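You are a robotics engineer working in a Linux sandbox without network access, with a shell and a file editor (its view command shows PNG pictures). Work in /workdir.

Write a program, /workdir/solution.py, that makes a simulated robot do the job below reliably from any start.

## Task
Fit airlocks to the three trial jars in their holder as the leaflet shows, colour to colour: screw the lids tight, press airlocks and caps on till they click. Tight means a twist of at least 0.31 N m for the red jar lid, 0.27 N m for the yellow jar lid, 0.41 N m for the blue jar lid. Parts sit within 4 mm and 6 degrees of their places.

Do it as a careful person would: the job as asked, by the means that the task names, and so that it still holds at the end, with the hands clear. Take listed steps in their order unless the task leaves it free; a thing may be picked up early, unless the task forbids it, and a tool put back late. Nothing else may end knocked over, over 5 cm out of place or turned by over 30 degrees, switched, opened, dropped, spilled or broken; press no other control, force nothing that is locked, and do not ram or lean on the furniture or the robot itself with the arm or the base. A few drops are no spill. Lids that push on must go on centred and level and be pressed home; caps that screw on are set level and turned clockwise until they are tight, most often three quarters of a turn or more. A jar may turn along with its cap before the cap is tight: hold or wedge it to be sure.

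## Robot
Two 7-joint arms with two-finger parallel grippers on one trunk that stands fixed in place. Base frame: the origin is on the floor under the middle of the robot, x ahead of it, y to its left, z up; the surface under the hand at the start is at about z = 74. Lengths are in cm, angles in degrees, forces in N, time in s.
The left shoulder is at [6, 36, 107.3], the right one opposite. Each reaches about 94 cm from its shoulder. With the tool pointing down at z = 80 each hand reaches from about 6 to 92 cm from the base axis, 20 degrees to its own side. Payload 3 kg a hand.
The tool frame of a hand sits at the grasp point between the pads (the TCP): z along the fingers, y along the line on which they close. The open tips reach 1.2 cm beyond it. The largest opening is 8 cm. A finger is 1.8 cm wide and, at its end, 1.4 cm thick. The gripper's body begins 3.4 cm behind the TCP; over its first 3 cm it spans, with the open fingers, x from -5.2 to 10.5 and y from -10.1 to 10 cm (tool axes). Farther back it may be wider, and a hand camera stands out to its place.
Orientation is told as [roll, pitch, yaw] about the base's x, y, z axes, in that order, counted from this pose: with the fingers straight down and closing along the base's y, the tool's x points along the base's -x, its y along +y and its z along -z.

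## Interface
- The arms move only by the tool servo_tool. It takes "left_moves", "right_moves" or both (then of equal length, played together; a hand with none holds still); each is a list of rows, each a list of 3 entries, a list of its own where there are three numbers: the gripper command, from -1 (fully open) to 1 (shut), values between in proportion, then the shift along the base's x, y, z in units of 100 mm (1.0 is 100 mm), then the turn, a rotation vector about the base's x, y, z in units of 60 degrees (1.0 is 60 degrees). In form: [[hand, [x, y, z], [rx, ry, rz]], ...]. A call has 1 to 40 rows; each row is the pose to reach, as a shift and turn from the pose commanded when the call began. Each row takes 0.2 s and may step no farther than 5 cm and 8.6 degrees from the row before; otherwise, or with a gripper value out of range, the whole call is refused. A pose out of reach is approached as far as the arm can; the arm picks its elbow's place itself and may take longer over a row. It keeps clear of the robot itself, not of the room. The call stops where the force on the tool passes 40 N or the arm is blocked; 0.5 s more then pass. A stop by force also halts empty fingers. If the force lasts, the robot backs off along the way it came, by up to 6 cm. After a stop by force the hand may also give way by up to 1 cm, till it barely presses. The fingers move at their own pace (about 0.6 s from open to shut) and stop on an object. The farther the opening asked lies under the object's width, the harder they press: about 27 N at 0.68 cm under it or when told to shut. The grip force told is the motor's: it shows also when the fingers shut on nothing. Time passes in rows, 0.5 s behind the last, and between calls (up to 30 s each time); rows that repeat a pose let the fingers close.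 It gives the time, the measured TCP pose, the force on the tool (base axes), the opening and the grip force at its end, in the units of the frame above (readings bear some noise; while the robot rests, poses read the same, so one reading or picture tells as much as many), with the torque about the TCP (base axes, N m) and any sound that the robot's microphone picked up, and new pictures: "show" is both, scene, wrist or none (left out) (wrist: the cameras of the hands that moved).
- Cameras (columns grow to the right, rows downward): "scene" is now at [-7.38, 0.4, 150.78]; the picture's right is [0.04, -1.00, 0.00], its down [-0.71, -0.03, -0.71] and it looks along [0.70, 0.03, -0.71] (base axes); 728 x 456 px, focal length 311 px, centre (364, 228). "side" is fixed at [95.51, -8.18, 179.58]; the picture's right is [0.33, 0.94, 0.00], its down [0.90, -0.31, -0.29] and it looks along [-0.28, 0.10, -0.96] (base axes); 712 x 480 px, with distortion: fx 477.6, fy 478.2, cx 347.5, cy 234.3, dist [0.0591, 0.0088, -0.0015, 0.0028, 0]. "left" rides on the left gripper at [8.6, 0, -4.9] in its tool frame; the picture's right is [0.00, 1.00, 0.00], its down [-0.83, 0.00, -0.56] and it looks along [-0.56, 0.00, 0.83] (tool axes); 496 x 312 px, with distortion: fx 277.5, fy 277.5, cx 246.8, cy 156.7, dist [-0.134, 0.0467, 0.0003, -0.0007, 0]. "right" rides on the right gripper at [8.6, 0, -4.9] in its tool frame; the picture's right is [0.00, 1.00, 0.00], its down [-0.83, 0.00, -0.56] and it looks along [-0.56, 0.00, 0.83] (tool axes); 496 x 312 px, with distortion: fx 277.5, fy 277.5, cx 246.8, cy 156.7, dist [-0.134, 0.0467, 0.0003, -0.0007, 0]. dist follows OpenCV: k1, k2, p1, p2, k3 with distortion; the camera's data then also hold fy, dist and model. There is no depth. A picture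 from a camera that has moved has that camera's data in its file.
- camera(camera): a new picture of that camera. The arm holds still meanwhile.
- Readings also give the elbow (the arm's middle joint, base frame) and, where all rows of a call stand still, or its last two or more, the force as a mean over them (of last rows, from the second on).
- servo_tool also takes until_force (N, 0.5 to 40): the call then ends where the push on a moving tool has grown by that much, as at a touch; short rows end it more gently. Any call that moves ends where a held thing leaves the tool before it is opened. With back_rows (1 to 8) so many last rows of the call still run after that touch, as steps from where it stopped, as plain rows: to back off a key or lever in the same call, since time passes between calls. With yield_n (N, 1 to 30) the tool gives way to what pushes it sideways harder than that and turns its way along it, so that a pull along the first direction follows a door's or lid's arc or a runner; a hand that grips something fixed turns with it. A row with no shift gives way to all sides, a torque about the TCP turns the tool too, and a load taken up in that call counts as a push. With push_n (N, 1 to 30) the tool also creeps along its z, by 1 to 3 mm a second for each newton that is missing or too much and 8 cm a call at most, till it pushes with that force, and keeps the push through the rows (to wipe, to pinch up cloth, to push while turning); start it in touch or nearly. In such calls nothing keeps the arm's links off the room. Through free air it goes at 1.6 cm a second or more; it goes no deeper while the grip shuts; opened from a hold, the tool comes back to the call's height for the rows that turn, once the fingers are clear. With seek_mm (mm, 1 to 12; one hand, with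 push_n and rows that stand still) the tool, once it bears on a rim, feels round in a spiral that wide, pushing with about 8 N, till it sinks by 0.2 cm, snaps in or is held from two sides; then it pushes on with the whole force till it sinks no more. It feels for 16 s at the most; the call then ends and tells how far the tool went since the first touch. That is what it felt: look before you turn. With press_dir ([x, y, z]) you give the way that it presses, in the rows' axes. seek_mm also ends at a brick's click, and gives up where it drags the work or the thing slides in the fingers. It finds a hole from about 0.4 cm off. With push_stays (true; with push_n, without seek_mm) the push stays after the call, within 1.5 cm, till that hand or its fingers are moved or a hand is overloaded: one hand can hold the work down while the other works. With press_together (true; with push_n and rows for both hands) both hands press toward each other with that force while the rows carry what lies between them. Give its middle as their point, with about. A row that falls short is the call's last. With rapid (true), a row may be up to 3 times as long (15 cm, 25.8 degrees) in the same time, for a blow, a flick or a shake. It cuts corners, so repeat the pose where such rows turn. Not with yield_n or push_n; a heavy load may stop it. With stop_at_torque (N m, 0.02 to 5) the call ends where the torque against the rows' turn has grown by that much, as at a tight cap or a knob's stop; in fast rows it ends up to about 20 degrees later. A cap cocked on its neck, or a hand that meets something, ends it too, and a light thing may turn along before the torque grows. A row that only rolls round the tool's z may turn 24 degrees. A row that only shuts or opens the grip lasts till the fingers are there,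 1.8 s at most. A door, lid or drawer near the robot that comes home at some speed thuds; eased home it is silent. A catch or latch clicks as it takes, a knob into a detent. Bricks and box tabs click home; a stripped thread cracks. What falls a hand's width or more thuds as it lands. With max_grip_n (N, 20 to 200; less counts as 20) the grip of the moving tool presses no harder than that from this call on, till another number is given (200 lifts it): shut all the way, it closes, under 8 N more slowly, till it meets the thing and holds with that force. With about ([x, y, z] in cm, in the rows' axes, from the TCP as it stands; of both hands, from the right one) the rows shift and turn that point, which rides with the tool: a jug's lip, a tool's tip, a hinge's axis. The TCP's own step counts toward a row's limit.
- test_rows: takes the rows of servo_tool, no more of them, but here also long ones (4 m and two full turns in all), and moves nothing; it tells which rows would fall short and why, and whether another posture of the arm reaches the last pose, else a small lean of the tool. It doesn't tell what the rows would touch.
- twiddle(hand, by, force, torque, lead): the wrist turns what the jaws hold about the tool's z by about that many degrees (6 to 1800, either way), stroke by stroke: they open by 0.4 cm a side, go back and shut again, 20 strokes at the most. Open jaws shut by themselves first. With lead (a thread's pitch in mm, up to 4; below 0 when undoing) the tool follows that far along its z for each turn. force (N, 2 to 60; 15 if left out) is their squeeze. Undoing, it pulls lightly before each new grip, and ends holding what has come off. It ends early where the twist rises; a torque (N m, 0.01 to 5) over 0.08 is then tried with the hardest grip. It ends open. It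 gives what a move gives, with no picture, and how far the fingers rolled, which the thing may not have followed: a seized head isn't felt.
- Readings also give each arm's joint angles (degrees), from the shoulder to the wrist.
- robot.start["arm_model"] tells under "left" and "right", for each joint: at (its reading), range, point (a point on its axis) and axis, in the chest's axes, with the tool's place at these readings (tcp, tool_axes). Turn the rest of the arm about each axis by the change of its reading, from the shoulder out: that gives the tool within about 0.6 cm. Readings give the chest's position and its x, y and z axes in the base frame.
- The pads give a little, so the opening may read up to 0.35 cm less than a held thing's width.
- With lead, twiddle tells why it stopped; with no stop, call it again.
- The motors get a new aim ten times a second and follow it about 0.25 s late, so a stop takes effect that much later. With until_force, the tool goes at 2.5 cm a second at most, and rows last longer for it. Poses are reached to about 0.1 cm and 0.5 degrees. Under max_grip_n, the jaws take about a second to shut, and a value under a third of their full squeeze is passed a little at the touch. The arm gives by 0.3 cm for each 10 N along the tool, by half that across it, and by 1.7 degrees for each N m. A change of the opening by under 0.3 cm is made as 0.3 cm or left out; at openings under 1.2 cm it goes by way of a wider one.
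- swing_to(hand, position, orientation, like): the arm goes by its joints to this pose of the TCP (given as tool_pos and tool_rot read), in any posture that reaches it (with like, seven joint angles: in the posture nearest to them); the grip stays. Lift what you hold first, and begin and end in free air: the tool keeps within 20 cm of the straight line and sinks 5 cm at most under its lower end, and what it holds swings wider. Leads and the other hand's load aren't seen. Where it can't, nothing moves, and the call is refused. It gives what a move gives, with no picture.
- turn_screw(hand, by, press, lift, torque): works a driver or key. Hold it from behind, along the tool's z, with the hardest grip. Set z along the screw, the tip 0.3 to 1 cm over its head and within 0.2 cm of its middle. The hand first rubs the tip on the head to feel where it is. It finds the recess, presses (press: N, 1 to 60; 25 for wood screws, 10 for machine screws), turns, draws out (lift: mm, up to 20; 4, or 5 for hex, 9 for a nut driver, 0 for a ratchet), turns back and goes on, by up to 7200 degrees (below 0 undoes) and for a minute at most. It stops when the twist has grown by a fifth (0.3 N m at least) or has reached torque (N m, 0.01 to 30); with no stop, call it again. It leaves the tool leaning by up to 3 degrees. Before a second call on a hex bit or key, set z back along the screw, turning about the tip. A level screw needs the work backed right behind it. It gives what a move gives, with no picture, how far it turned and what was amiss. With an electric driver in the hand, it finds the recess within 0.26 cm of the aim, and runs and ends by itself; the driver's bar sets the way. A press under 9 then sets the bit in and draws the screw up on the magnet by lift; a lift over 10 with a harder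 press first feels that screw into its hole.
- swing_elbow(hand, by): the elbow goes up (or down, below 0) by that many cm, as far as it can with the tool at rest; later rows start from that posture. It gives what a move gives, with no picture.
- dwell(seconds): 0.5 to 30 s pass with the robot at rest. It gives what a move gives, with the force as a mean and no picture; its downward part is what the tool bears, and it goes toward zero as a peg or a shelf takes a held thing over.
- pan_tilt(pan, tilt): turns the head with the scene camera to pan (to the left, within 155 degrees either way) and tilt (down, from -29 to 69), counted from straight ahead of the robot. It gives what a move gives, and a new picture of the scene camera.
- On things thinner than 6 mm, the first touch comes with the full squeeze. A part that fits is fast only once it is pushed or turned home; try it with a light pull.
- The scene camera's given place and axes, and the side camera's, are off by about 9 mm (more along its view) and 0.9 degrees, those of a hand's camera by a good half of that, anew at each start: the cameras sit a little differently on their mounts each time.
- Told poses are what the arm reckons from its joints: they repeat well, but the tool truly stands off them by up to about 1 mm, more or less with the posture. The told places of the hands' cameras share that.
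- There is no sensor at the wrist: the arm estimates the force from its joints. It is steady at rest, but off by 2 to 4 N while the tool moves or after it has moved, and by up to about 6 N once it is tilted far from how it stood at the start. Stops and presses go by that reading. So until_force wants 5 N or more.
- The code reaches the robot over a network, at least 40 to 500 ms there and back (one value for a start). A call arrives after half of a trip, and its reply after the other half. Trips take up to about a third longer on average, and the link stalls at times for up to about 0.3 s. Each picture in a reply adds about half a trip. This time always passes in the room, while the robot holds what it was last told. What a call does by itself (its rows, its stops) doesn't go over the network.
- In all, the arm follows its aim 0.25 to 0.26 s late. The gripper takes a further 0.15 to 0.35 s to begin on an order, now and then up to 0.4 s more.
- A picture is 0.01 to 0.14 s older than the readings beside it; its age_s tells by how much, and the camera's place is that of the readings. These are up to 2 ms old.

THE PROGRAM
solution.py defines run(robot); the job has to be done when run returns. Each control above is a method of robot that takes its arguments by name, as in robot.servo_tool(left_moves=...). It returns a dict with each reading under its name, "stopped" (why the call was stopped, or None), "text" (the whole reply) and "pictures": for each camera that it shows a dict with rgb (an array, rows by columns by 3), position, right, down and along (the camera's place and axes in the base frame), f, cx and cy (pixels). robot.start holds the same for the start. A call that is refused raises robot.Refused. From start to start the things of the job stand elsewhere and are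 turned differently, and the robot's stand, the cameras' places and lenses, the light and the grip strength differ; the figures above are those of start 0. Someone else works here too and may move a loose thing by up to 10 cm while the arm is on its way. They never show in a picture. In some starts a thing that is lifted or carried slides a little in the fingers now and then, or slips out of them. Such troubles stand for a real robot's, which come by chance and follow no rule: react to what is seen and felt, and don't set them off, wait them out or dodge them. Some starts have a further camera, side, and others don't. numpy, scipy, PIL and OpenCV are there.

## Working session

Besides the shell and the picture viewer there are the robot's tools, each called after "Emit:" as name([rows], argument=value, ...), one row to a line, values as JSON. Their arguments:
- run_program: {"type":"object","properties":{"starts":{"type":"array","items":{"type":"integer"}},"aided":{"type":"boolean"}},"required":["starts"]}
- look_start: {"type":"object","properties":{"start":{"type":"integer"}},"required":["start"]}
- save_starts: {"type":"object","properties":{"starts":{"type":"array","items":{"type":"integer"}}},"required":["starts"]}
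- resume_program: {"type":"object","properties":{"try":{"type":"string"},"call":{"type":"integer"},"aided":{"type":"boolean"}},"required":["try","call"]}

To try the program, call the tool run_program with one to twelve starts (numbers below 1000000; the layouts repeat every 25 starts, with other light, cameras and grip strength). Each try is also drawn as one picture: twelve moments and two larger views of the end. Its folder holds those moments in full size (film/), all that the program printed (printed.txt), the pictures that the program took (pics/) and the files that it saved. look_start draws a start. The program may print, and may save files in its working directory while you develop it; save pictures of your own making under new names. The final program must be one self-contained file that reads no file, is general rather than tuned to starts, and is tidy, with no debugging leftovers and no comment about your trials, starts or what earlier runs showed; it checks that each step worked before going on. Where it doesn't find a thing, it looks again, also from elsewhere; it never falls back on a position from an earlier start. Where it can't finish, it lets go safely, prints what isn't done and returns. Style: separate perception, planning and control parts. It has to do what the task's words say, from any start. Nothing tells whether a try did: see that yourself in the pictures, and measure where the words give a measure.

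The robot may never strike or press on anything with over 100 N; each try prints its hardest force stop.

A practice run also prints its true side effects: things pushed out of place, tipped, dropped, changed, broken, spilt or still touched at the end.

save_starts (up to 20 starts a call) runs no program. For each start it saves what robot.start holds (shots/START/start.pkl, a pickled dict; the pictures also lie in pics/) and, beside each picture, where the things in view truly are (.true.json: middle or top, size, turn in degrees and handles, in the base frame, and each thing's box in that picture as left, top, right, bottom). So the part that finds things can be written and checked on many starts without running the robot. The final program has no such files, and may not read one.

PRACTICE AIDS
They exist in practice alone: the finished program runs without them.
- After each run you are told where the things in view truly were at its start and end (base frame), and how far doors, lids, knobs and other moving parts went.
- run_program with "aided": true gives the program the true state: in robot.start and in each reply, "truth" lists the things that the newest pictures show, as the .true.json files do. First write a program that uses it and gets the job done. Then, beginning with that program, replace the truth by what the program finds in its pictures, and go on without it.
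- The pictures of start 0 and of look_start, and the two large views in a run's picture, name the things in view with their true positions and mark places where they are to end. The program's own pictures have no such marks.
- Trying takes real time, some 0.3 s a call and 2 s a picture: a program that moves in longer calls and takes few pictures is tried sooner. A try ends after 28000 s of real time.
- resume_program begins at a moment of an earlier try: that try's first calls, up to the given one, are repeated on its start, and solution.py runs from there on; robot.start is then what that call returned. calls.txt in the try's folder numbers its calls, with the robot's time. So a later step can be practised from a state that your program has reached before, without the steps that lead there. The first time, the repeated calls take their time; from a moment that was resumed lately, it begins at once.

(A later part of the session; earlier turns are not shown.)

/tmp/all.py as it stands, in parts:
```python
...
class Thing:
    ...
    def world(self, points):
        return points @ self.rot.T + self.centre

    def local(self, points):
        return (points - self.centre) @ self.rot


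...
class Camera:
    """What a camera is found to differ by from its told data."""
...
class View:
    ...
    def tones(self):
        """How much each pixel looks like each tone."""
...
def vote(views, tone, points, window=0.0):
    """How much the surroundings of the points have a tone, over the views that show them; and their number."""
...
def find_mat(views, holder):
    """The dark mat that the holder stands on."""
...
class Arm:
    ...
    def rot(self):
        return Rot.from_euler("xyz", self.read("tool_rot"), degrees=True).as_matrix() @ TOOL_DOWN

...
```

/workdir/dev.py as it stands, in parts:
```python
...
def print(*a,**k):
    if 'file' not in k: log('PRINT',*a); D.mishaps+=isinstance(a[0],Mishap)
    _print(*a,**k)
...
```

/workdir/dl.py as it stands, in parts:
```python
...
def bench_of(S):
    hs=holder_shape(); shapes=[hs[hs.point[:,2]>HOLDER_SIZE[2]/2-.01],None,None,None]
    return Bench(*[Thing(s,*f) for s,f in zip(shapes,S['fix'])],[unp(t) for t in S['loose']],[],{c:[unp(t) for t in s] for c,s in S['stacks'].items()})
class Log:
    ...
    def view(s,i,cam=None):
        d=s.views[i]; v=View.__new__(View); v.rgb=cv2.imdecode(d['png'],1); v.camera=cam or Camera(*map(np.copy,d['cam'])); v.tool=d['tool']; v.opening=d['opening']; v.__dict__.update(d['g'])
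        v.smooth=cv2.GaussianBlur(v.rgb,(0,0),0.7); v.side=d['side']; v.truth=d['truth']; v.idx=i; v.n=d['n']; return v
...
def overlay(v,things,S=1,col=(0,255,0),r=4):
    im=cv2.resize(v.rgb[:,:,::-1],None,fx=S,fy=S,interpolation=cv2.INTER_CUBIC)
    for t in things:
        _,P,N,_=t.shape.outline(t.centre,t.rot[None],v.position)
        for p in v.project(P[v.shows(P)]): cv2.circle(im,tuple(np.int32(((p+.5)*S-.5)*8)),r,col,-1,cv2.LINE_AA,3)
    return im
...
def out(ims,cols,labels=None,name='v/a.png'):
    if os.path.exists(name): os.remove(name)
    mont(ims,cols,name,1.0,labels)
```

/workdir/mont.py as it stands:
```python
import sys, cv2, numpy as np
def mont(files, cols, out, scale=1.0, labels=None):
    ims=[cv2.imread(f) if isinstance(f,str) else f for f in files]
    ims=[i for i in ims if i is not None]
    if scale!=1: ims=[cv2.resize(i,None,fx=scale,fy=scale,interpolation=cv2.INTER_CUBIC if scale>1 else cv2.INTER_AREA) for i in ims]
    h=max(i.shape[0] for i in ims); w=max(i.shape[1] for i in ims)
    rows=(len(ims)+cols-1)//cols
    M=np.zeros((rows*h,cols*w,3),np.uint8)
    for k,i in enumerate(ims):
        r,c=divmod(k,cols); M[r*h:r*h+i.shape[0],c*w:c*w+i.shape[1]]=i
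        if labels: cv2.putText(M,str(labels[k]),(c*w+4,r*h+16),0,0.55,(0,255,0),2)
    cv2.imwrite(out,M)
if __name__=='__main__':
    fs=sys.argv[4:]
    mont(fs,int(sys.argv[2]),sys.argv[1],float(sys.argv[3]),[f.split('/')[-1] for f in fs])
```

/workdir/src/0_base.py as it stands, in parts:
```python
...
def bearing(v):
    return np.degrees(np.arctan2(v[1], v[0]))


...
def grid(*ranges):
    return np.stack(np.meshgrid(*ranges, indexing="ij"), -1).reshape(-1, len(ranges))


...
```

```bash
cd /workdir && cat src/9_job.py; cat dev.py; cat t28.py; cat build.sh
```

```text
# ======================================================================== control: handling the parts

ENTERED = {JAR: 0.7, LID: 0.85, AIRLOCK: 0.8, FLOAT: 0.5, CAP: 0.6}  # a part this near its seat has passed the rim
TAPS = np.vstack([np.zeros(3), circles([(0, 0.24)], 6)[[0, 3, 1, 4, 2, 5]]])
STROKE = 290  # of the wrist; two of them take a lid down its thread


def look_at_loose(bench, part, view, trust=0.0):
    """Updates a loose part from a close view; tells whether it lies about as it was thought to."""
    view = unconfused(bench, part, view)
    if view.shows(part.hull()).mean() < 0.35:
        return True
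    seen = see_resting(part, view)
    shift = np.linalg.norm(seen.centre - part.centre)
    if seen.rating < (SURE + 0.1 * (shift > 2.5) if shift > 1.5 else part.kind.likely * (1 - trust * (shift < 0.4))):
        bench.loose.remove(part)
        bench.ghosts.append(part)
        raise Lost(f"the {part} isn't where it was", part.centre)
    seen = closed_end_up(seen, view)
    same = shift < 0.7 and angle_between(seen.axis, part.axis) < 12
    part.centre, part.rot, part.upright = seen.centre, shortest_turn(part.axis, seen.axis) @ part.rot, seen.upright
    return same


def look_closer(cell, part):
    """Makes sure of a float, and looks along it till it is clear which end is which."""
    for view in cell.look_round(part.centre, bearing(part.axis) + np.array([0, 180]), 15, 14):
        look_at_loose(cell.bench, part, view)
        if part.upright > 0.4:
            return


def squared(held):
    """A part as the jaws leave it: if they close on its sides, it lies midway and flat between them."""
    if abs(held.axis[1]) > 0.6:
        return held
    spin = shortest_turn(held.axis, unit(held.axis * [1, 0, 1]))
    return replace(held, centre=spin @ held.centre * [1, 0, 1], rot=spin @ held.rot)


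def take(cell, part, stance):
    """Grips a part and gives the arm; None where a closer look calls for another plan."""
    cell.arms[stance.side].open(stance.opening)
    arm = cell.stand_by(stance)
    position, rot = part.local(stance.position), part.rot.T @ stance.rot
    if not look_at_loose(cell.bench, part, arm.look(), trust=0.2):
        return None
    stance = replace(stance, position=part.world(position), rot=part.rot @ rot)
    arm.move(stance.position + 0.6 * stance.back, stance.rot)
    cell.bench.loose.remove(part)
    try:
        if arm.feel(stance.position, 10) > 0.45:
            raise Mishap(f"the hand met something on its way to the {part}")
        arm.shut(stance.grasp.width)
    except Mishap as mishap:
        let_go(arm, stance)
        raise Lost(str(mishap), part.centre) from None
    arm.held, arm.source = squared(part.in_tool(arm.position, arm.rot)), stance
    return arm


def look_at_held(arm):
    view = arm.look()
    arm.held = see_held(arm.held, view)
    if arm.held.upright < 0.3:  # the hand's shadow makes this view the less telling one
        arm.held = closed_end_up(arm.held, view.from_tool())
    return view


def let_go(arm, stance):
    arm.open(stance.opening)
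    arm.move(arm.position + stance.back)


def put_aside(cell, arm):
    """Sets the held part down on a free spot, else where it came from."""
    arm.move(arm.position + 3 * UP)
    look_at_held(arm)
    places = set_down(cell.bench, arm.held, arm.grasp)
    stance = best_stance({arm.side: arm.kinematics}, cell.room(), places) or arm.source
    cell.travel(arm, stance.position + 2.5 * UP, stance.rot, stance.joints)
    arm.feel(stance.position - 0.9 * UP, 6, 0.4)
    part = arm.load
    let_go(arm, stance)
    cell.bench.loose.append(cell.bench.settled(part))


def look_at_stack(cell, colour, view):
    if not follow_base(cell.bench, colour, view):
        raise Mishap(f"the {colour} stack isn't as it was left")


def wound_back(arm, stance):
    """The same stance with the wrist turned back as far as it goes, ready to screw a lid on."""
    joints = np.r_[stance.joints[:6], arm.kinematics.wound]
    spin = arm.kinematics.forward(joints)[1][0] @ stance.rot.T
    spin = shortest_turn(spin @ UP, UP) @ spin
    middle = stance.position + stance.rot @ arm.held.centre
    return replace(stance, position=middle + spin @ (stance.position - middle), rot=spin @ stance.rot, joints=joints)


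def line_up(cell, arm, colour):
    """Brings the held part over its seat, by pictures that show both.

    Gives the stance that seats it, and how far over that stance it would meet a rim.
    """
    kind, stance = arm.held.kind, None
    for _ in range(5):
        if not stance:
            places = at_seat(cell.bench.seat(kind, colour), arm.grasp)
            stance = best_stance({arm.side: arm.kinematics}, cell.room(), places)
            if not stance:
                raise Mishap(f"the {arm.held} can't be fitted as it is held")
            stance = wound_back(arm, stance) if kind is LID else stance
            cell.stand_by(stance)
            rise = (stance.position + stance.rot @ arm.held.centre - cell.bench.seat(kind, colour).centre)[2]
        look_at_stack(cell, colour, look_at_held(arm).without([arm.load.hull(0.1)]))
        tilt = angle_between(arm.load.axis, UP)
        rot = shortest_turn(arm.load.axis, UP) @ arm.rot
        position = cell.bench.seat(kind, colour).centre + rise * UP - rot @ arm.held.centre
        if tilt > 7 or np.linalg.norm(position - stance.position) > 1.0:
            stance = None
            continue
        settled = tilt < 2.5 and np.linalg.norm((position - arm.position)[:2]) < 0.3
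        stance = replace(stance, position=position, rot=rot)
        if settled:
            return stance, TOUCH[kind] - rise
        arm.move(position + stance.back - UP, rot)
    raise Mishap(f"the {arm.held} can't be lined up with its seat")


def lower_in(cell, arm, colour):
    """Lowers the held part into its seat, tapping round about where it meets a rim. Gives the stance."""
    kind = arm.held.kind
    if np.linalg.norm(arm.load.centre - cell.bench.seat(kind, colour).centre) < ENTERED[kind]:
        return arm.source
    arm.move(arm.position + 3 * UP)
    for spread in (1, 1.9):
        stance, touch = line_up(cell, arm, colour)
        for tap in TAPS[int(spread > 1):] * spread:
            arm.move(stance.position + tap + (touch + 0.45) * UP, stance.rot)
            arm.feel(stance.position + tap - (kind is not FLOAT) * 0.3 * UP, 7, 0.3)
            if arm.position[2] - stance.position[2] < ENTERED[kind]:
                return stance
            arm.move(np.r_[arm.position[:2], stance.position[2] + touch + 0.45])
        arm.move(stance.position + stance.back)
    raise Mishap(f"the {arm.held} doesn't go into its seat")


def screw_down(arm, seat):
    """Turns the held lid down its thread in two strokes, with a new grip wherever the old one won't do."""
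    centred = replace(arm.held, centre=0.45 * UP)
    for _ in range(2):
        back = np.degrees(abs(arm.joints[6] - arm.kinematics.wound))
        if back > 18 or np.linalg.norm(arm.held.centre[:2]) > 0.35:
            arm.open(7.4)
            arm.roll(-back)
            arm.move(seat.centre + 0.8 * UP)
            arm.shut(2 * LID.widest)
            arm.held = centred
        arm.roll(STROKE, push_n=9)


def press_home(cell, arm, part):
    """Presses on a part's top with the fingertips till it clicks, or bears the full push at its place."""
    tips = replace(across(part.kind, part.kind.half + 1.2, 0), width=2.0)
    stance = best_stance({arm.side: arm.kinematics}, cell.room(), at_seat(part, tips))
    if not stance:
        raise Mishap(f"the {part} can't be pressed home")
    arm.open(tips.width)
    cell.travel(arm, stance.position + 2.5 * UP, stance.rot, stance.joints)
    for force, step in ((8, 0.3), (22, 0.08), (30, 0.08)):
        if not cell.link.clicked:
            short = arm.feel(stance.position - 2 * UP, force, step)
    arm.move(stance.position + 3 * UP)
    if not cell.link.clicked and abs(short - 2) > 0.2:
        raise Lost(f"the {part} doesn't click", part.centre)


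def check_fitted(cell, arm, colour):
    """Looks whether a stack's top part sits as it should; from above, where a first picture leaves a doubt."""
    part = cell.bench.stacks[colour][-1]
    for view in chain([arm.look()], cell.look_round(part.centre, (0, 120, 240), -10, 17)):
        if see_fitted(part, [view]).seen:
            return look_at_stack(cell, colour, view)
    cell.bench.stacks[colour].pop()
    raise Lost(f"the {part} isn't seen in its place", part.centre)


def fit_held(cell, arm, colour):
    """Fits the held part to a stack."""
    kind, cell.link.clicked = arm.held.kind, False
    stance = lower_in(cell, arm, colour)
    seat = cell.bench.seat(kind, colour)
    try:
        if kind is LID:
            screw_down(arm, seat)
        elif kind in (AIRLOCK, CAP) and not cell.link.clicked:
            arm.feel(arm.position - 1.6 * UP, 22, 0.08)
    finally:
        let_go(arm, stance)
    if kind in (AIRLOCK, CAP) and not cell.link.clicked:
        press_home(cell, arm, seat)
    cell.bench.stacks[colour].append(seat)
    check_fitted(cell, arm, colour)


def twist_tight(upper, lower, lid, ahead):
    """Turns a lid in small steps against the hand that holds its jar, till both feel enough twist."""
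    def turned(degrees):
        return turn(UP, degrees) @ ahead @ tool_axes(180, 18)

    def twist():
        return (upper.read("moment")[2] - lower.read("moment")[2]) / 2

    position, need = lid.centre + 0.5 * UP, TIGHT[lid.colour]
    for _ in range(16):
        upper.move(position + 1.5 * UP, turned(20))
        if upper.feel(position, 10) > 0.4:
            raise Mishap(f"the hand met something on its way to the {lid}")
        upper.shut(2 * LID.widest)
        idle, felt = twist(), [0.0] * 6
        for degrees in range(15, -26, -5):
            upper.move(position, turned(degrees))
            felt.append(twist() - idle)
            if np.mean(felt[-2:]) > need + 0.15 or np.mean(felt[-6:]) > need + 0.05:
                return
        upper.open(7.4)
    raise Mishap(f"the {lid} doesn't get tight")


def tighten(cell, colour):
    """Tightens a lid with the hand on its side of the robot while the other one holds the jar."""
    lid, ahead = cell.bench.stacks[colour][-1], cell.bench.holder.rot
    upper, lower = sorted(cell.arms.values(), key=lambda arm: -SIDES[arm.side] * lid.centre[1])
    if lower.position[2] > lid.centre[2] + 3:
        cell.park(lower)
    for arm in (upper, lower):
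        arm.open(7.4)
    cell.travel(upper, lid.centre + 6.5 * UP, turn(UP, 20) @ ahead @ tool_axes(180, 18))
    look_at_stack(cell, colour, upper.look())
    before, grip = (lid.centre + ahead @ offset for offset in ([-10, 0, 0.5], [-0.7, 0, -2.5]))
    cell.travel(lower, before, ahead @ tool_axes(0, 90) @ HALF_ROLL)
    lower.move(grip - 4.5 * ahead[:, 0])
    try:
        if lower.feel(grip, 10) > 0.4:
            raise Mishap(f"the hand met something on its way to the {colour} jar")
        lower.shut(2 * JAR.widest)
        twist_tight(upper, lower, lid, ahead)
    finally:
        for arm in (upper, lower):
            arm.open(7.4)
        upper.move(upper.position + 6 * UP)
        lower.move(before)
    look_at_stack(cell, colour, upper.look())


# ======================================================================== the job

STEPS = (JAR, LID, "tighten", AIRLOCK, FLOAT, CAP)
PATIENCE = 5  # mishaps that one step of one stack may have


class Job:
    """Takes the three stacks through the leaflet's steps, all of them through one step before the next."""

    def __init__(self, robot):
        self.cell = Cell(robot)
        self.tight = set()  # lids
        self.mishaps = Counter()
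        self.surveys = 0
        self.in_reach = set()  # parts that the stacks won't wall in

    @property
    def bench(self):
        return self.cell.bench

    def step_of(self, colour):
        stack = self.bench.stacks[colour] if self.bench else []
        return len(stack) + any(part in self.tight for part in stack)

    def open_steps(self):
        """The next step of each stack that is neither finished nor given up."""
        steps = {colour: self.step_of(colour) for colour in COLOURS}
        return {colour: step for colour, step in steps.items()
                if step < len(STEPS) and self.mishaps[colour, step] < PATIENCE}

    def missing(self):
        """The (kind, colour)s that are neither fitted nor known to lie somewhere."""
        kit = Counter((kind, "white" if kind is FLOAT else colour) for kind in SEATS for colour in COLOURS)
        return list((kit - Counter((part.kind, part.colour) for part in self.bench.parts)).elements())

    def find(self, views, area):
        """Looks for the missing parts in some pictures; tells whether none is missing any more."""
        for part in find_parts(self.bench, views, self.missing(), area):
            if part.kind is FLOAT and (abs(part.axis[2]) < 0.8 or part.rating < 0.7):
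                with suppress(Lost):
                    look_closer(self.cell, part)
        return not self.missing()

    def survey(self):
        """Looks at the whole bench, each time from somewhat other places, and farther afield for what is missing."""
        self.surveys += 1
        views = self.cell.survey(aside=(0, 14, -14)[(self.surveys - 1) % 3])
        area = self.bench.holder.world(grid(np.arange(-34, 38, 0.6), np.arange(-66, 66, 0.6), [0]))[:, :2]
        if not self.find(views, area):
            for spot in self.bench.holder.world(grid((-18, 16), (40, 12, -12, -40), [-2])):
                views += self.cell.look_round(spot, (0, 120, 240))
            self.find(views, area)

    def search_near(self, point):
        """Looks for the missing parts round a point, and then everywhere."""
        views, steps = list(self.cell.look_round(np.r_[point[:2], TABLE + 4], distance=30)), np.arange(-16, 16, 0.6)
        for colour in COLOURS:
            if np.linalg.norm((self.bench.seat(JAR, colour).centre - point)[:2]) < 6:
                review_stack(self.bench, colour, views)
        if len(views) < 2 or not self.find(views, point[:2] + grid(steps, steps)):
            self.survey()

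    def plan_move(self, parts):
        """The first of the parts that can be taken and put aside, and the stance for it."""
        for part in parts:
            stance = plan_taking(self.cell.models, self.cell.room(part), part, moving_grasps(part.kind),
                                 partial(set_down, self.bench, part))
            if stance:
                return part, stance, None
        return None

    def plan(self, kind, colours):
        """What to take next, the stance for it, and the stack that it goes to (None: it is put aside)."""
        cell, bench = self.cell, self.bench
        later = [part for part in bench.loose if STEPS.index(part.kind) > STEPS.index(kind) and part not in self.in_reach]
        self.in_reach.update(part for part in later if not walled_in(cell.models, bench, part))
        early = self.plan_move(part for part in later if part not in self.in_reach)
        if early:
            return early
        parts = [part for part in bench.loose if part.kind is kind and part.colour in (*colours, "white")]
        parts.sort(key=lambda part: (part.centre[2] < TABLE + 8, abs(part.axis[2]) > 0.95, -round(part.centre[2])))
        for part in parts:
            colour = part.colour if kind is not FLOAT else min(
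                colours, key=lambda colour: np.linalg.norm(bench.seat(kind, colour).centre - part.centre))
            stance = plan_taking(cell.models, cell.room(part), part, fitting_grasps(kind),
                                 partial(at_seat, bench.seat(kind, colour)))
            if stance:
                return part, stance, colour
        neighbours = [other for other in bench.loose if other not in parts
                      and any(np.linalg.norm(other.centre - part.centre) < 11 for part in parts)]
        return self.plan_move(parts + neighbours)

    def carry(self, kind, colours):
        """Moves one part, to its stack or aside."""
        plan = self.plan(kind, colours)
        if not plan:
            raise Mishap(f"no {kind.name} for the {' or '.join(colours)} stack is found and in reach")
        part, stance, colour = plan
        self.working_on = [colour] if colour else colours
        arm = take(self.cell, part, stance)
        if arm and colour:
            fit_held(self.cell, arm, colour)
        elif arm:
            put_aside(self.cell, arm)
        if not (arm and colour):
            self.count_mishap(0.2)

    def count_mishap(self, weight=1.0):
        for colour in self.working_on:
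            self.mishaps[colour, self.step_of(colour)] += weight

    def free_hands(self):
        """Puts down what the hands hold, and opens them."""
        for arm in self.cell.arms.values():
            with suppress(Mishap):
                if arm.held:
                    put_aside(self.cell, arm)
            with suppress(Mishap):
                if arm.held:
                    arm.feel(np.r_[arm.position[:2], TABLE], 6)
                arm.open()

    def work(self):
        search = self.survey
        while steps := self.open_steps():
            first = min(steps.values())
            colours = self.working_on = [colour for colour, step in steps.items() if step == first]
            try:
                if search:
                    search()
                    search = None
                elif STEPS[first] == "tighten":
                    self.working_on = colours[:1]
                    tighten(self.cell, colours[0])
                    self.tight.add(self.bench.stacks[colours[0]][-1])
                else:
                    self.carry(STEPS[first], colours)
            except Mishap as mishap:
                print(mishap)
                lost = isinstance(mishap, Lost)
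                self.count_mishap(0.5 if lost else 1.0)
                self.free_hands()
                search = partial(self.search_near, mishap.place) if lost else self.survey

    def finish(self):
        self.free_hands()
        for arm in self.cell.arms.values():
            with suppress(Mishap):
                self.cell.park(arm)
        for colour in COLOURS:
            left = [getattr(step, "name", "lid's tightening") for step in STEPS[self.step_of(colour):]]
            print(f"{colour} stack:", f"not done: {', '.join(left)}" if left else "done")


def run(robot):
    job = Job(robot)
    try:
        job.work()
    finally:
        job.finish()


# ---------------------------------------------------------------- DEV ONLY
import pickle, time, traceback, sys
np.set_printoptions(suppress=True, linewidth=220, precision=2)
class D:
    f=None; truth={}; floats=[]; recs=[]; n=0; t=0; t0=time.time(); c0=time.process_time(); job=None; views=[]; depth=0; mishaps=0
WALL,MISHAPS=62,6
class Enough(BaseException): pass
def log(*a):
    if D.f is None: D.f=open('dev.txt','w')
    print(f'[{D.n} {D.t:.0f}s w{time.time()-D.t0:.0f}]',*a,file=D.f,flush=True)
_print=print
def print(*a,**k):
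    if 'file' not in k: log('PRINT',*a); D.mishaps+=isinstance(a[0],Mishap)
    _print(*a,**k)
NAMES={'jar':'%s trial jar','lid':'%s jar lid','airlock':'%s airlock','cap':'%s airlock cap'}
def note_truth(o):
    T=o.get('truth')
    if not T: return
    fl=[t for t in T if 'float' in t['name']]
    D.floats=fl+[t for t in D.floats if all(np.linalg.norm(np.subtract(t['centre'],u['centre']))>1.5 for u in fl)][:max(0,6-len(fl))]
    for t in T: t['n']=D.n; D.truth[t['name']]=t
def tru(p):
    if p.kind is FLOAT: return min(D.floats,key=lambda t:np.linalg.norm(t['centre']-p.centre)+.001*(D.n-t['n']),default=None)
    return D.truth.get(NAMES[p.kind.name]%p.colour)
def desc(p):
    t=tru(p); s=f'{p} r{p.rating:.2f} at {p.centre} t{angle_between(p.axis,UP):.1f}'
    return s+(f' ERR{p.centre-t["centre"]} t{t["tilt"]}'+('' if t['n']==D.n else f' (old {t["n"]})') if t else '')
_call=Link.call
def call(self,control,**a):
    if time.time()-D.t0>WALL*60 or D.mishaps>MISHAPS: raise Enough
    try: o=_call(self,control,**a)
    except Mishap as e: log('REFUSED',e,{k:np.round(v) for k,v in a.items() if k in('like','position')},a.get('hand'),self.reading.get(f"{a.get('hand')}_joint angles"),self.reading['left_tool_pos'],self.reading['right_tool_pos']); raise
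    D.n+=1; D.t=o.get('time_s',D.t); note_truth(o)
    if o.get('heard'): log('heard',o['heard'])
    if o.get('stopped') and 'as was asked' not in o['stopped']: log('stopped',control,o['stopped'][:160])
    if control=='swing_to':
        e=np.abs(np.array(o[a['hand']+'_joint angles'])-a['like'])
        if e.max()>12: log('swing posture differs',np.round(a['like']),o[a['hand']+'_joint angles'])
    return o
Link.call=call
def pack(v):
    return dict(png=cv2.imencode('.png',v.rgb)[1],cam=(v.camera.offset.copy(),v.camera.cast.copy()),tool=v.tool,opening=v.opening,
                g={k:getattr(v,k) for k in('told_position','told_axes','focal','middle','dist')})
def pp(p): return (p.kind.name,p.colour,p.centre.copy(),p.rot.copy(),p.rating)
_look=Arm.look
def look(self):
    v=_look(self); v.idx=len(D.views); D.views.append(dict(pack(v),side=self.side,n=D.n,truth=self.link.reading.get('truth'))); return v
Arm.look=look
def wrap(name,after,owner=None):
    g=globals(); f=getattr(owner,name) if owner else g[name]
    def w(*a,**k):
        c=time.process_time(); r=f(*a,**k)
        try: after(r,time.process_time()-c,*a,**k)
        except Exception: log('DEVERR',traceback.format_exc()[-300:])
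        return r
    setattr(owner,name,w) if owner else g.__setitem__(name,w)
def rec(tag,prior,r,v): D.recs.append((tag,pp(prior),pp(r),v.idx))
wrap('see_resting',lambda r,c,p,v:(rec('rest',p,r,v),log(f' rest v{v.idx}',desc(r),'moved',r.centre-p.centre,f'{angle_between(r.axis,p.axis):.0f}')))
wrap('see_held',lambda r,c,p,v:(rec('held',p,r,v),log(f' held v{v.idx}',desc(r.in_world(*v.tool)),'moved',r.centre-p.centre,f'{angle_between(r.axis,p.axis):.1f} w{v.opening}')))
wrap('see_fitted',lambda r,c,p,V:(rec('fitted',p,r,V[0]),log(f' fitted v{V[0].idx}+{len(V)-1}',desc(r),'moved',r.centre-p.centre)) if V else 0)
def _ho(r,c,p,v,end):
    if r is not None:
        P=p.world(circles([(end*FLOAT.half,x) for x in(.2,.45,.7)],16)); g=np.log(v.sample(v.smooth,v.project(P[v.shows(P)])).mean(1)+.02)
        log(f' hollow v{v.idx} end{end} {r:.2f} std {g.std():.2f} d{np.linalg.norm(v.position-p.centre):.0f}')
wrap('hollowness',_ho)
def _bf(r,c,trials,V):
    f=sys._getframe(2); n=f.f_code.co_name
    if n=='follow_base':
        st=f.f_locals['stack']; t=[t for t in(tru(p) for p in st[:3]) if t and t['n']==D.n] if st else [D.truth.get('jar holder')]
        log(f' base v{V[0].idx} {f.f_locals["colour"]}/{len(st)} r{r.rating:.2f}',r.centre[:2],'moved',(r.centre-trials[0][0].centre)[:2],*([f'ERR{(r.centre-t[-1]["centre"])[:2]}'] if t and t[-1] else []))
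    if n=='review_stack': log(' review',desc(r))
wrap('best_fit',_bf)
wrap('find_parts',lambda r,c,B,V,W,area:log(f'find_parts {c:.0f}s v{V[0].idx}..{V[-1].idx} {len(r)}/{len(W)}',*['\n      '+desc(p) for p in r]))
wrap('calibrate',lambda r,c,h,V:log(f'calibrate {len(V)} views r{h.rating:.2f}',h.centre,D.truth.get('jar holder',{}).get('centre')))
wrap('find_fixtures',lambda r,c,V,h:log('fixtures',r and [(round(t.rating,2),h.local(t.centre)) for t in(r.mat,r.rack,r.leaflet)]))
def _plan(r,c,job,kind,colours):
    save_state()
    if r:
        p,s,col=r; log(f'PLAN {c:.1f}s {p} -> {col} {s.side} cost {s.cost:.2f} open {s.opening:.1f} w{s.grasp.width:.1f} off {s.grasp.offset} slant {angle_between(s.grasp.rot[:,2],-UP):.0f} lean {angle_between(s.rot[:,2],-UP):.0f}')
    else: log(f'PLAN {c:.1f}s none')
wrap('plan',_plan,Job)
wrap('plan_way',lambda r,c,*a:log(f' way {c:.1f}s free {r[1]:.1f} n{0 if r[0] is None else len(r[0])-1}') if r[1]<2.5 or c>.7 or len(r[0])>2 else 0)
wrap('feel',lambda r,c,arm,pos,force,*a:log(f'  feel {force} short {r:.2f}',arm.position,'F',arm.read('wrist_force'),arm.held and desc(arm.load)),Arm)
wrap('shut',lambda r,c,arm,w:log(f'  shut {arm.width:.2f}/{w:.2f} F{arm.read("grip_force")}'),Arm)
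wrap('roll',lambda r,c,arm,d,**k:log(f'  roll {d}',arm.position,'q7',arm.read('joint angles')[6],arm.read('moment'),*[(n,t['centre'][2],t['yaw']) for n,t in D.truth.items() if t['n']==D.n and ('jar' in n) and np.linalg.norm((t['centre']-arm.position)[:2])<2]) if k else 0,Arm)
def _mv(r,c,arm,*a,**k):
    if np.linalg.norm(arm.position-a[0])>.4: log('  MOVE off',arm.position-a[0],sys._getframe(2).f_code.co_name,arm.read('wrist_force'))
    if sys._getframe(2).f_code.co_name=='twist_tight':
        R=arm.link.reading; log('  tw',R['left_moment'][2],R['right_moment'][2],R['left_wrist_force'],*[t['yaw'] for n,t in sorted(D.truth.items()) if t['n']==D.n and 'jar' in n and 'holder' not in n and np.linalg.norm((t['centre']-arm.position)[:2])<2])
wrap('move',_mv,Arm)
def state():
    J=D.job; B=J.bench
    return dict(n=D.n,fix=[(t.centre,t.rot) for t in(B.holder,B.mat,B.rack,B.leaflet)],loose=[pp(p) for p in B.loose],stacks={c:[pp(p) for p in s] for c,s in B.stacks.items()},
                tight=[p.colour for p in J.tight],cams={s:(a.camera.offset,a.camera.cast) for s,a in J.cell.arms.items()},reading={k:v for k,v in J.cell.link.reading.items() if k not in('pictures','text','truth')},
                commands={s:a.command for s,a in J.cell.arms.items()})
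D.states=[]
def save_state(): D.states.append(state())
_tighten=tighten
def tighten(cell,colour): save_state(); log('TIGHTEN',colour); _tighten(cell,colour)
KINDS={k.name:k for k in SEATS}
def unp(t): k=KINDS[t[0]]; return Part(k.shape(t[1]),t[2].copy(),t[3].copy(),t[4],k,t[1])
def bench_of(S):
    hs=holder_shape(); shapes=[hs[hs.point[:,2]>HOLDER_SIZE[2]/2-.01],None,None,None]
    return Bench(*[Thing(s,*f) for s,f in zip(shapes,S['fix'])],[unp(t) for t in S['loose']],[],{c:[unp(t) for t in s] for c,s in S['stacks'].items()})
RESUME=None
def run(robot):
    note_truth(robot.start)
    if RESUME:
        S=pickle.loads(RESUME); robot.start.update({**S['reading'],**robot.start}) ; D.n=S['n']
    job=D.job=Job(robot)
    if RESUME:
        job.cell.bench=B=bench_of(S); job.tight={B.stacks[c][1] for c in S['tight']}; job.surveys=1; sv=job.survey
        for s,a in job.cell.arms.items(): a.camera.offset,a.camera.cast=S['cams'][s]; a.command=S['commands'][s]
        job.survey=lambda:setattr(job,'survey',sv)
    try: job.work()
    except Enough: print('DEV CAP',[job.step_of(c) for c in COLOURS])
    except Exception: print(traceback.format_exc()[-1500:])
    finally:
        try:
            with suppress(Enough): job.finish()
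        finally:
            pickle.dump(dict(views=D.views,recs=D.recs,states=D.states),open('log.pkl','wb')); log("END cpu",round(time.process_time()-D.c0),"MB",__import__("resource").getrusage(0).ru_maxrss//1024)
from dl import *
import time
for d in sorted(glob.glob('runs/0[12][9012]_*')):
    try: L=Log(d[5:]); B=bench_of(L.states[0])
    except Exception as e: continue
    if 'cam' not in L.views[0] or len(L.views)<18: continue
    V=[L.view(i) for i in range(18)]; [v.tones for v in V]; t0=time.time(); m=find_mat(V,B.holder)
    print(d[5:],round(m.rating,2),B.holder.local(m.centre),round(bearing(m.rot[:,0]),1),f'{time.time()-t0:.1f}s',flush=True)
#!/bin/bash
# build.sh [dev [extra.py]]
cd /workdir; cat src/*.py > solution.py
[ "$1" = dev ] && cat dev.py >> solution.py
[ -n "$2" ] && cat $2 >> solution.py
python3 -m py_compile solution.py && wc -l solution.py
```

```bash
cd /workdir && export OMP_NUM_THREADS=1 OPENBLAS_NUM_THREADS=1 && grep -n "def find_mat" -A22 runs/022_*116*/solution.py | head -40; cat dl.py; ls runs | tail -30; python3 t28.py
```

```text
648:def find_mat(views, holder):
649-    """The dark mat that the holder stands on."""
650-    steps = np.arange(-50, 50, 0.5)
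651-    points = holder.centre + grid(steps, steps, [-HOLDER_SIZE[2] / 2])
652-    dark = np.uint8(vote(views, "mat", points)[0] > 0.35).reshape(len(steps), -1).T
653-    dark = cv2.morphologyEx(cv2.morphologyEx(dark, cv2.MORPH_CLOSE, np.ones((7, 7))), cv2.MORPH_OPEN, np.ones((5, 5)))
654-    patches = cv2.findContours(dark, cv2.RETR_EXTERNAL, cv2.CHAIN_APPROX_SIMPLE)[0]
655-    if not patches:
656-        return None
657-    middle, (width, length), angle = cv2.minAreaRect(max(patches, key=cv2.contourArea))
658-    centre = np.r_[holder.centre[:2] + np.array(middle) / 2 + steps[0], TABLE + MAT_SIZE[2] / 2]
659-    rots = upright_rots(-6, 6, 3) @ turn(UP, angle + 90 * (width > length))
660-    mat = best_pose(block("mat", MAT_SIZE, 2), rots, centre + grid(np.arange(-9, 9.1), np.arange(-9, 9.1), [0]), views, 1.0)
661-    fit([(mat, views, belief(**LEVEL))], (2, 1, 0.5, 0.3))
662-    mat.rating = rate(mat, views)
663-    return mat
664-
665-
666-@dataclass
667-class Bench:
668-    """What is known of the workplace."""
669-    holder: Thing
670-    mat: Thing
import glob,pickle,sys,os
src=''.join(open(f).read() for f in sorted(glob.glob('/workdir/src/*.py')))
open('/tmp/all.py','w').write(src); exec(compile(src,'/tmp/all.py','exec'))
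np.set_printoptions(suppress=True,linewidth=200,precision=2)
from mont import mont
KINDS={k.name:k for k in SEATS}
NAMES={'jar':'%s trial jar','lid':'%s jar lid','airlock':'%s airlock','cap':'%s airlock cap'}
def unp(t): k=KINDS[t[0]]; return Part(k.shape(t[1]),t[2].copy(),t[3].copy(),t[4],k,t[1])
def bench_of(S):
    hs=holder_shape(); shapes=[hs[hs.point[:,2]>HOLDER_SIZE[2]/2-.01],None,None,None]
    return Bench(*[Thing(s,*f) for s,f in zip(shapes,S['fix'])],[unp(t) for t in S['loose']],[],{c:[unp(t) for t in s] for c,s in S['stacks'].items()})
class Log:
    def __init__(s,run): s.__dict__.update(pickle.load(open(f'/workdir/runs/{run}/log.pkl','rb')))
    def view(s,i,cam=None):
        d=s.views[i]; v=View.__new__(View); v.rgb=cv2.imdecode(d['png'],1); v.camera=cam or Camera(*map(np.copy,d['cam'])); v.tool=d['tool']; v.opening=d['opening']; v.__dict__.update(d['g'])
        v.smooth=cv2.GaussianBlur(v.rgb,(0,0),0.7); v.side=d['side']; v.truth=d['truth']; v.idx=i; v.n=d['n']; return v
def tru(v,p):
    T=[t for t in v.truth or [] if (t['name']=='white float' if p.kind is FLOAT else t['name']==NAMES[p.kind.name]%p.colour)]
    return min(T,key=lambda t:np.linalg.norm(t['centre']-p.centre),default=None)
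def overlay(v,things,S=1,col=(0,255,0),r=4):
    im=cv2.resize(v.rgb[:,:,::-1],None,fx=S,fy=S,interpolation=cv2.INTER_CUBIC)
    for t in things:
        _,P,N,_=t.shape.outline(t.centre,t.rot[None],v.position)
        for p in v.project(P[v.shows(P)]): cv2.circle(im,tuple(np.int32(((p+.5)*S-.5)*8)),r,col,-1,cv2.LINE_AA,3)
    return im
def resid(t,V,key,reach=.3,acc=None):
    acc={} if acc is None else acc
    for v in V:
        e=match_edges(t,v,reach)
        if e is None: continue
        for p,n,o,w in zip(t.local(e.point),e.normal@t.rot,e.offset,e.weight):
            if w>.5: acc.setdefault(key(p,n),[]).append(o)
    return acc
def show(acc): return ' '.join(f'{k}:{np.median(a):.3f}~{np.std(a):.2f}({len(a)})' for k,a in sorted(acc.items()) if len(a)>5)
def out(ims,cols,labels=None,name='v/a.png'):
    if os.path.exists(name): os.remove(name)
    mont(ims,cols,name,1.0,labels)
018_start4
019_start102
019_start103
019_start104
019_start105
019_start107
019_start108
019_start110
019_start112
020_start11
021_start101
021_start106
021_start114
021_start115
021_start117
021_start119
021_start120
021_start125
021_start128
021_start133
022_start109
022_start113
022_start116
022_start118
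022_start121
022_start122
022_start123
022_start124
022_start140
022_start150
019_start102 0.32 [ 4.98  0.2  -2.3 ] -0.7 4.2s
019_start103 0.29 [ 5.27 -0.12 -2.3 ] 0.3 1.8s
019_start104 0.39 [ 4.9   0.03 -2.3 ] 0.4 1.9s
019_start105 0.26 [ 4.92  0.26 -2.3 ] 0.3 1.4s
019_start107 0.4 [ 4.72  0.25 -2.3 ] 0.2 1.9s
019_start108 0.26 [ 4.63  0.3  -2.3 ] 0.8 1.1s
019_start110 0.42 [ 5.04  0.07 -2.3 ] 0.1 1.0s
019_start112 0.34 [ 5.02 -0.3  -2.3 ] -0.1 1.3s
020_start11 0.28 [ 5.17  0.11 -2.3 ] 0.2 1.7s
021_start101 0.38 [ 5.17  0.06 -2.3 ] -0.2 1.1s
021_start106 0.26 [ 5.21 -0.04 -2.3 ] 0.7 1.1s
021_start114 0.37 [ 5.32 -0.08 -2.3 ] 0.1 1.8s
021_start115 0.42 [ 4.79 -0.37 -2.3 ] -0.3 1.6s
021_start117 0.46 [ 5.07 -0.02 -2.3 ] -0.1 1.7s
021_start119 0.41 [ 4.79 -0.13 -2.3 ] 0.3 1.5s
021_start120 0.38 [ 5.23  0.07 -2.3 ] -0.2 1.9s
021_start125 0.38 [ 5.04  0.03 -2.3 ] 0.0 1.0s
021_start128 0.37 [ 5.51 -0.13 -2.3 ] -0.4 1.1s
021_start133 0.35 [ 4.35 -0.26 -2.3 ] -0.2 2.0s
022_start109 0.38 [ 5.18 -0.19 -2.3 ] -0.2 1.9s
022_start113 0.31 [ 5.11 -0.28 -2.3 ] -0.6 1.1s
022_start116 0.33 [ 5.25 12.12 -2.3 ] -0.3 1.1s
022_start118 0.34 [ 5.17  0.47 -2.3 ] 0.4 3.4s
022_start121 0.42 [ 4.83 -0.16 -2.3 ] 0.1 1.2s
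022_start122 0.4 [ 5.15  0.1  -2.3 ] -0.1 2.8s
022_start123 0.26 [ 5.   -0.51 -2.3 ] -0.6 1.1s
022_start124 0.37 [ 4.86 -0.35 -2.3 ] 0.1 2.9s
022_start140 0.36 [ 4.9  -0.06 -2.3 ] -0.4 1.1s
022_start150 0.37 [ 5.01  0.34 -2.3 ] 0.0 2.0s
```

```bash
cd /workdir && export OMP_NUM_THREADS=1 OPENBLAS_NUM_THREADS=1 && cat > t28.py <<'E'
from dl import *
import time
for d in sorted(glob.glob('runs/0[12][9012]_*')):
    if len(sys.argv)>1 and not any(a in d for a in sys.argv[1:]): continue
    try: L=Log(d[5:]); B=bench_of(L.states[0])
    except Exception as e: continue
    if 'cam' not in L.views[0] or len(L.views)<18: continue
    C={s:Camera(*map(np.copy,c)) for s,c in L.states[0]['cams'].items()}
    V=[L.view(i,C[L.views[i]['side']]) for i in range(18)]; [v.tones for v in V]; t0=time.time(); m=find_mat(V,B.holder)
    print(d[5:],round(m.rating,2),B.holder.local(m.centre),round(bearing(m.rot[:,0]),1),f'{time.time()-t0:.1f}s',flush=True)
    if len(sys.argv)>1:
        steps=np.arange(-60,60,.5); dark=vote(V,"mat",B.holder.world(grid(steps,steps,[-1.8])))[0].reshape(240,240)[::-1,::-1]
        out([cv2.resize(cv2.cvtColor(np.uint8(255*dark),8),(496,312))]+[overlay(V[i],[m]) for i in (7,8,17)]+[cv2.cvtColor(V[i].tones['mat'],8) for i in (7,8)],3)
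E
python3 t28.py; python3 t28.py 022_start116
```

```text
019_start102 0.7 [ 4.97  0.02 -2.3 ] 0.0 1.8s
019_start103 0.67 [ 5.   -0.02 -2.3 ] 0.0 1.0s
019_start104 0.76 [ 4.97 -0.01 -2.3 ] 0.0 1.2s
019_start105 0.62 [ 4.96  0.06 -2.3 ] 0.0 1.4s
019_start107 0.6 [ 4.93 -0.05 -2.3 ] 0.1 0.9s
019_start108 0.65 [ 4.98  0.01 -2.3 ] -0.1 1.6s
019_start110 0.69 [ 4.97  0.04 -2.3 ] 0.0 0.9s
019_start112 0.62 [ 4.96  0.03 -2.3 ] -0.0 1.2s
020_start11 0.73 [ 4.99 -0.04 -2.3 ] 0.0 1.5s
021_start101 0.73 [ 4.96 -0.04 -2.3 ] -0.0 0.9s
021_start106 0.65 [ 4.97  0.   -2.3 ] -0.1 1.2s
021_start114 0.7 [ 4.95  0.02 -2.3 ] 0.0 2.2s
021_start115 0.68 [ 4.96 -0.02 -2.3 ] -0.1 0.9s
021_start117 0.71 [ 4.97 -0.02 -2.3 ] 0.0 1.8s
021_start119 0.7 [ 4.96 -0.02 -2.3 ] 0.0 1.0s
021_start120 0.73 [ 4.96 -0.02 -2.3 ] 0.1 1.5s
021_start125 0.68 [ 4.97  0.01 -2.3 ] -0.1 2.1s
021_start128 0.7 [ 4.99 -0.01 -2.3 ] 0.1 1.4s
021_start133 0.67 [ 4.97 -0.05 -2.3 ] 0.0 1.9s
022_start109 0.71 [ 4.99 -0.03 -2.3 ] 0.0 1.3s
022_start113 0.72 [ 4.97  0.01 -2.3 ] -0.1 1.7s
022_start116 0.66 [ 4.97  0.03 -2.3 ] -0.0 1.0s
022_start118 0.71 [ 4.96  0.02 -2.3 ] 0.0 1.4s
022_start121 0.7 [ 4.97 -0.01 -2.3 ] -0.0 1.8s
022_start122 0.73 [ 4.96 -0.   -2.3 ] 0.1 1.0s
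022_start123 0.63 [ 4.99  0.04 -2.3 ] -0.0 1.4s
022_start124 0.7 [ 4.96  0.03 -2.3 ] 0.0 1.8s
022_start140 0.66 [ 4.98 -0.02 -2.3 ] 0.0 1.0s
022_start150 0.64 [ 4.96 -0.06 -2.3 ] 0.1 1.5s
022_start116 0.66 [ 4.97  0.03 -2.3 ] -0.0 1.6s
```

View /workdir/v/a.png

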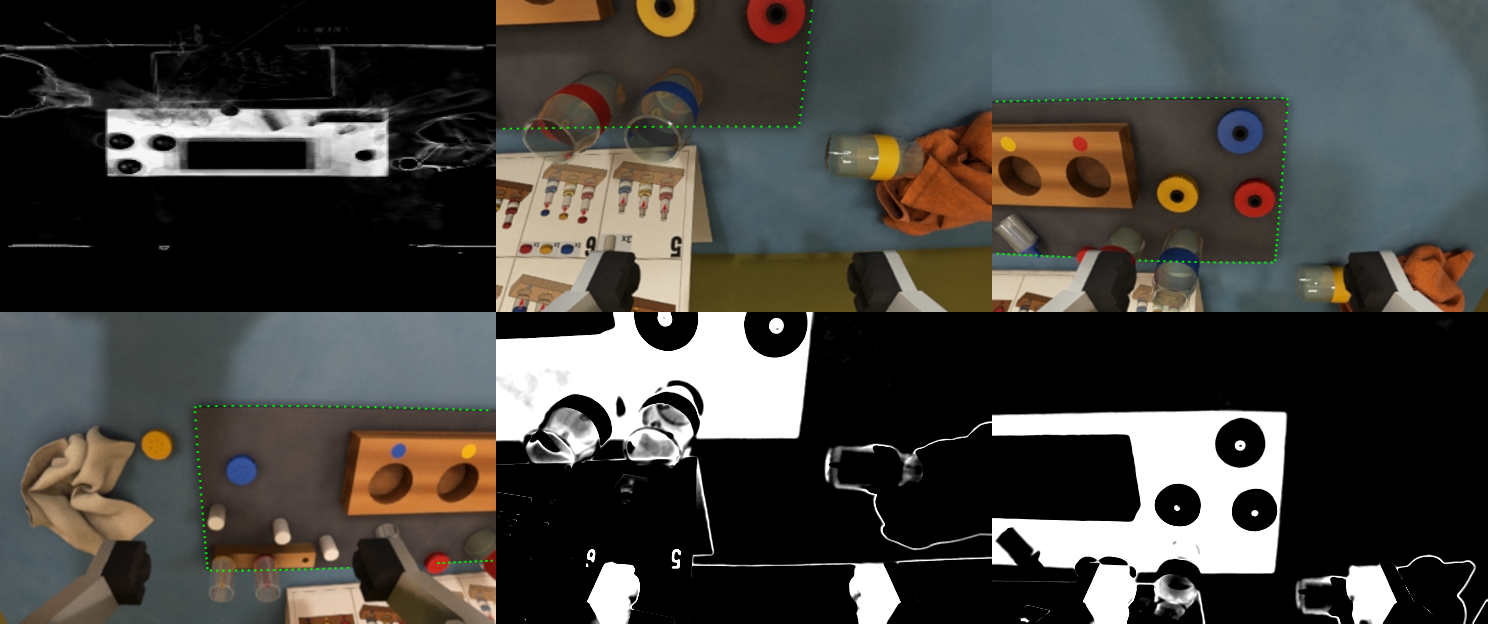

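```bash
cd /workdir && export OMP_NUM_THREADS=1 OPENBLAS_NUM_THREADS=1 && grep -n "fixtures\|calibrate" runs/022_start116/dev.txt; (echo "from dl import *"; sed -n 648,663p runs/022_start116/solution.py; sed 1d t28.py) > /tmp/t.py; cp /tmp/t.py t29.py; python3 t29.py 022_start116
```

```text
1:[40 67s w92] calibrate 18 views r0.96 [58.98 -4.04 76.8 ] [59.0, -4.0, 76.8]
2:[40 67s w100] fixtures [(0.55, array([ 4.97, -6.14, -2.3 ])), (0.55, array([ 13.97, -24.96,  -0.6 ])), (0.75, array([29.42,  0.57, 10.25]))]
022_start116 0.55 [ 4.97 -6.14 -2.3 ] -0.0 0.3s
```

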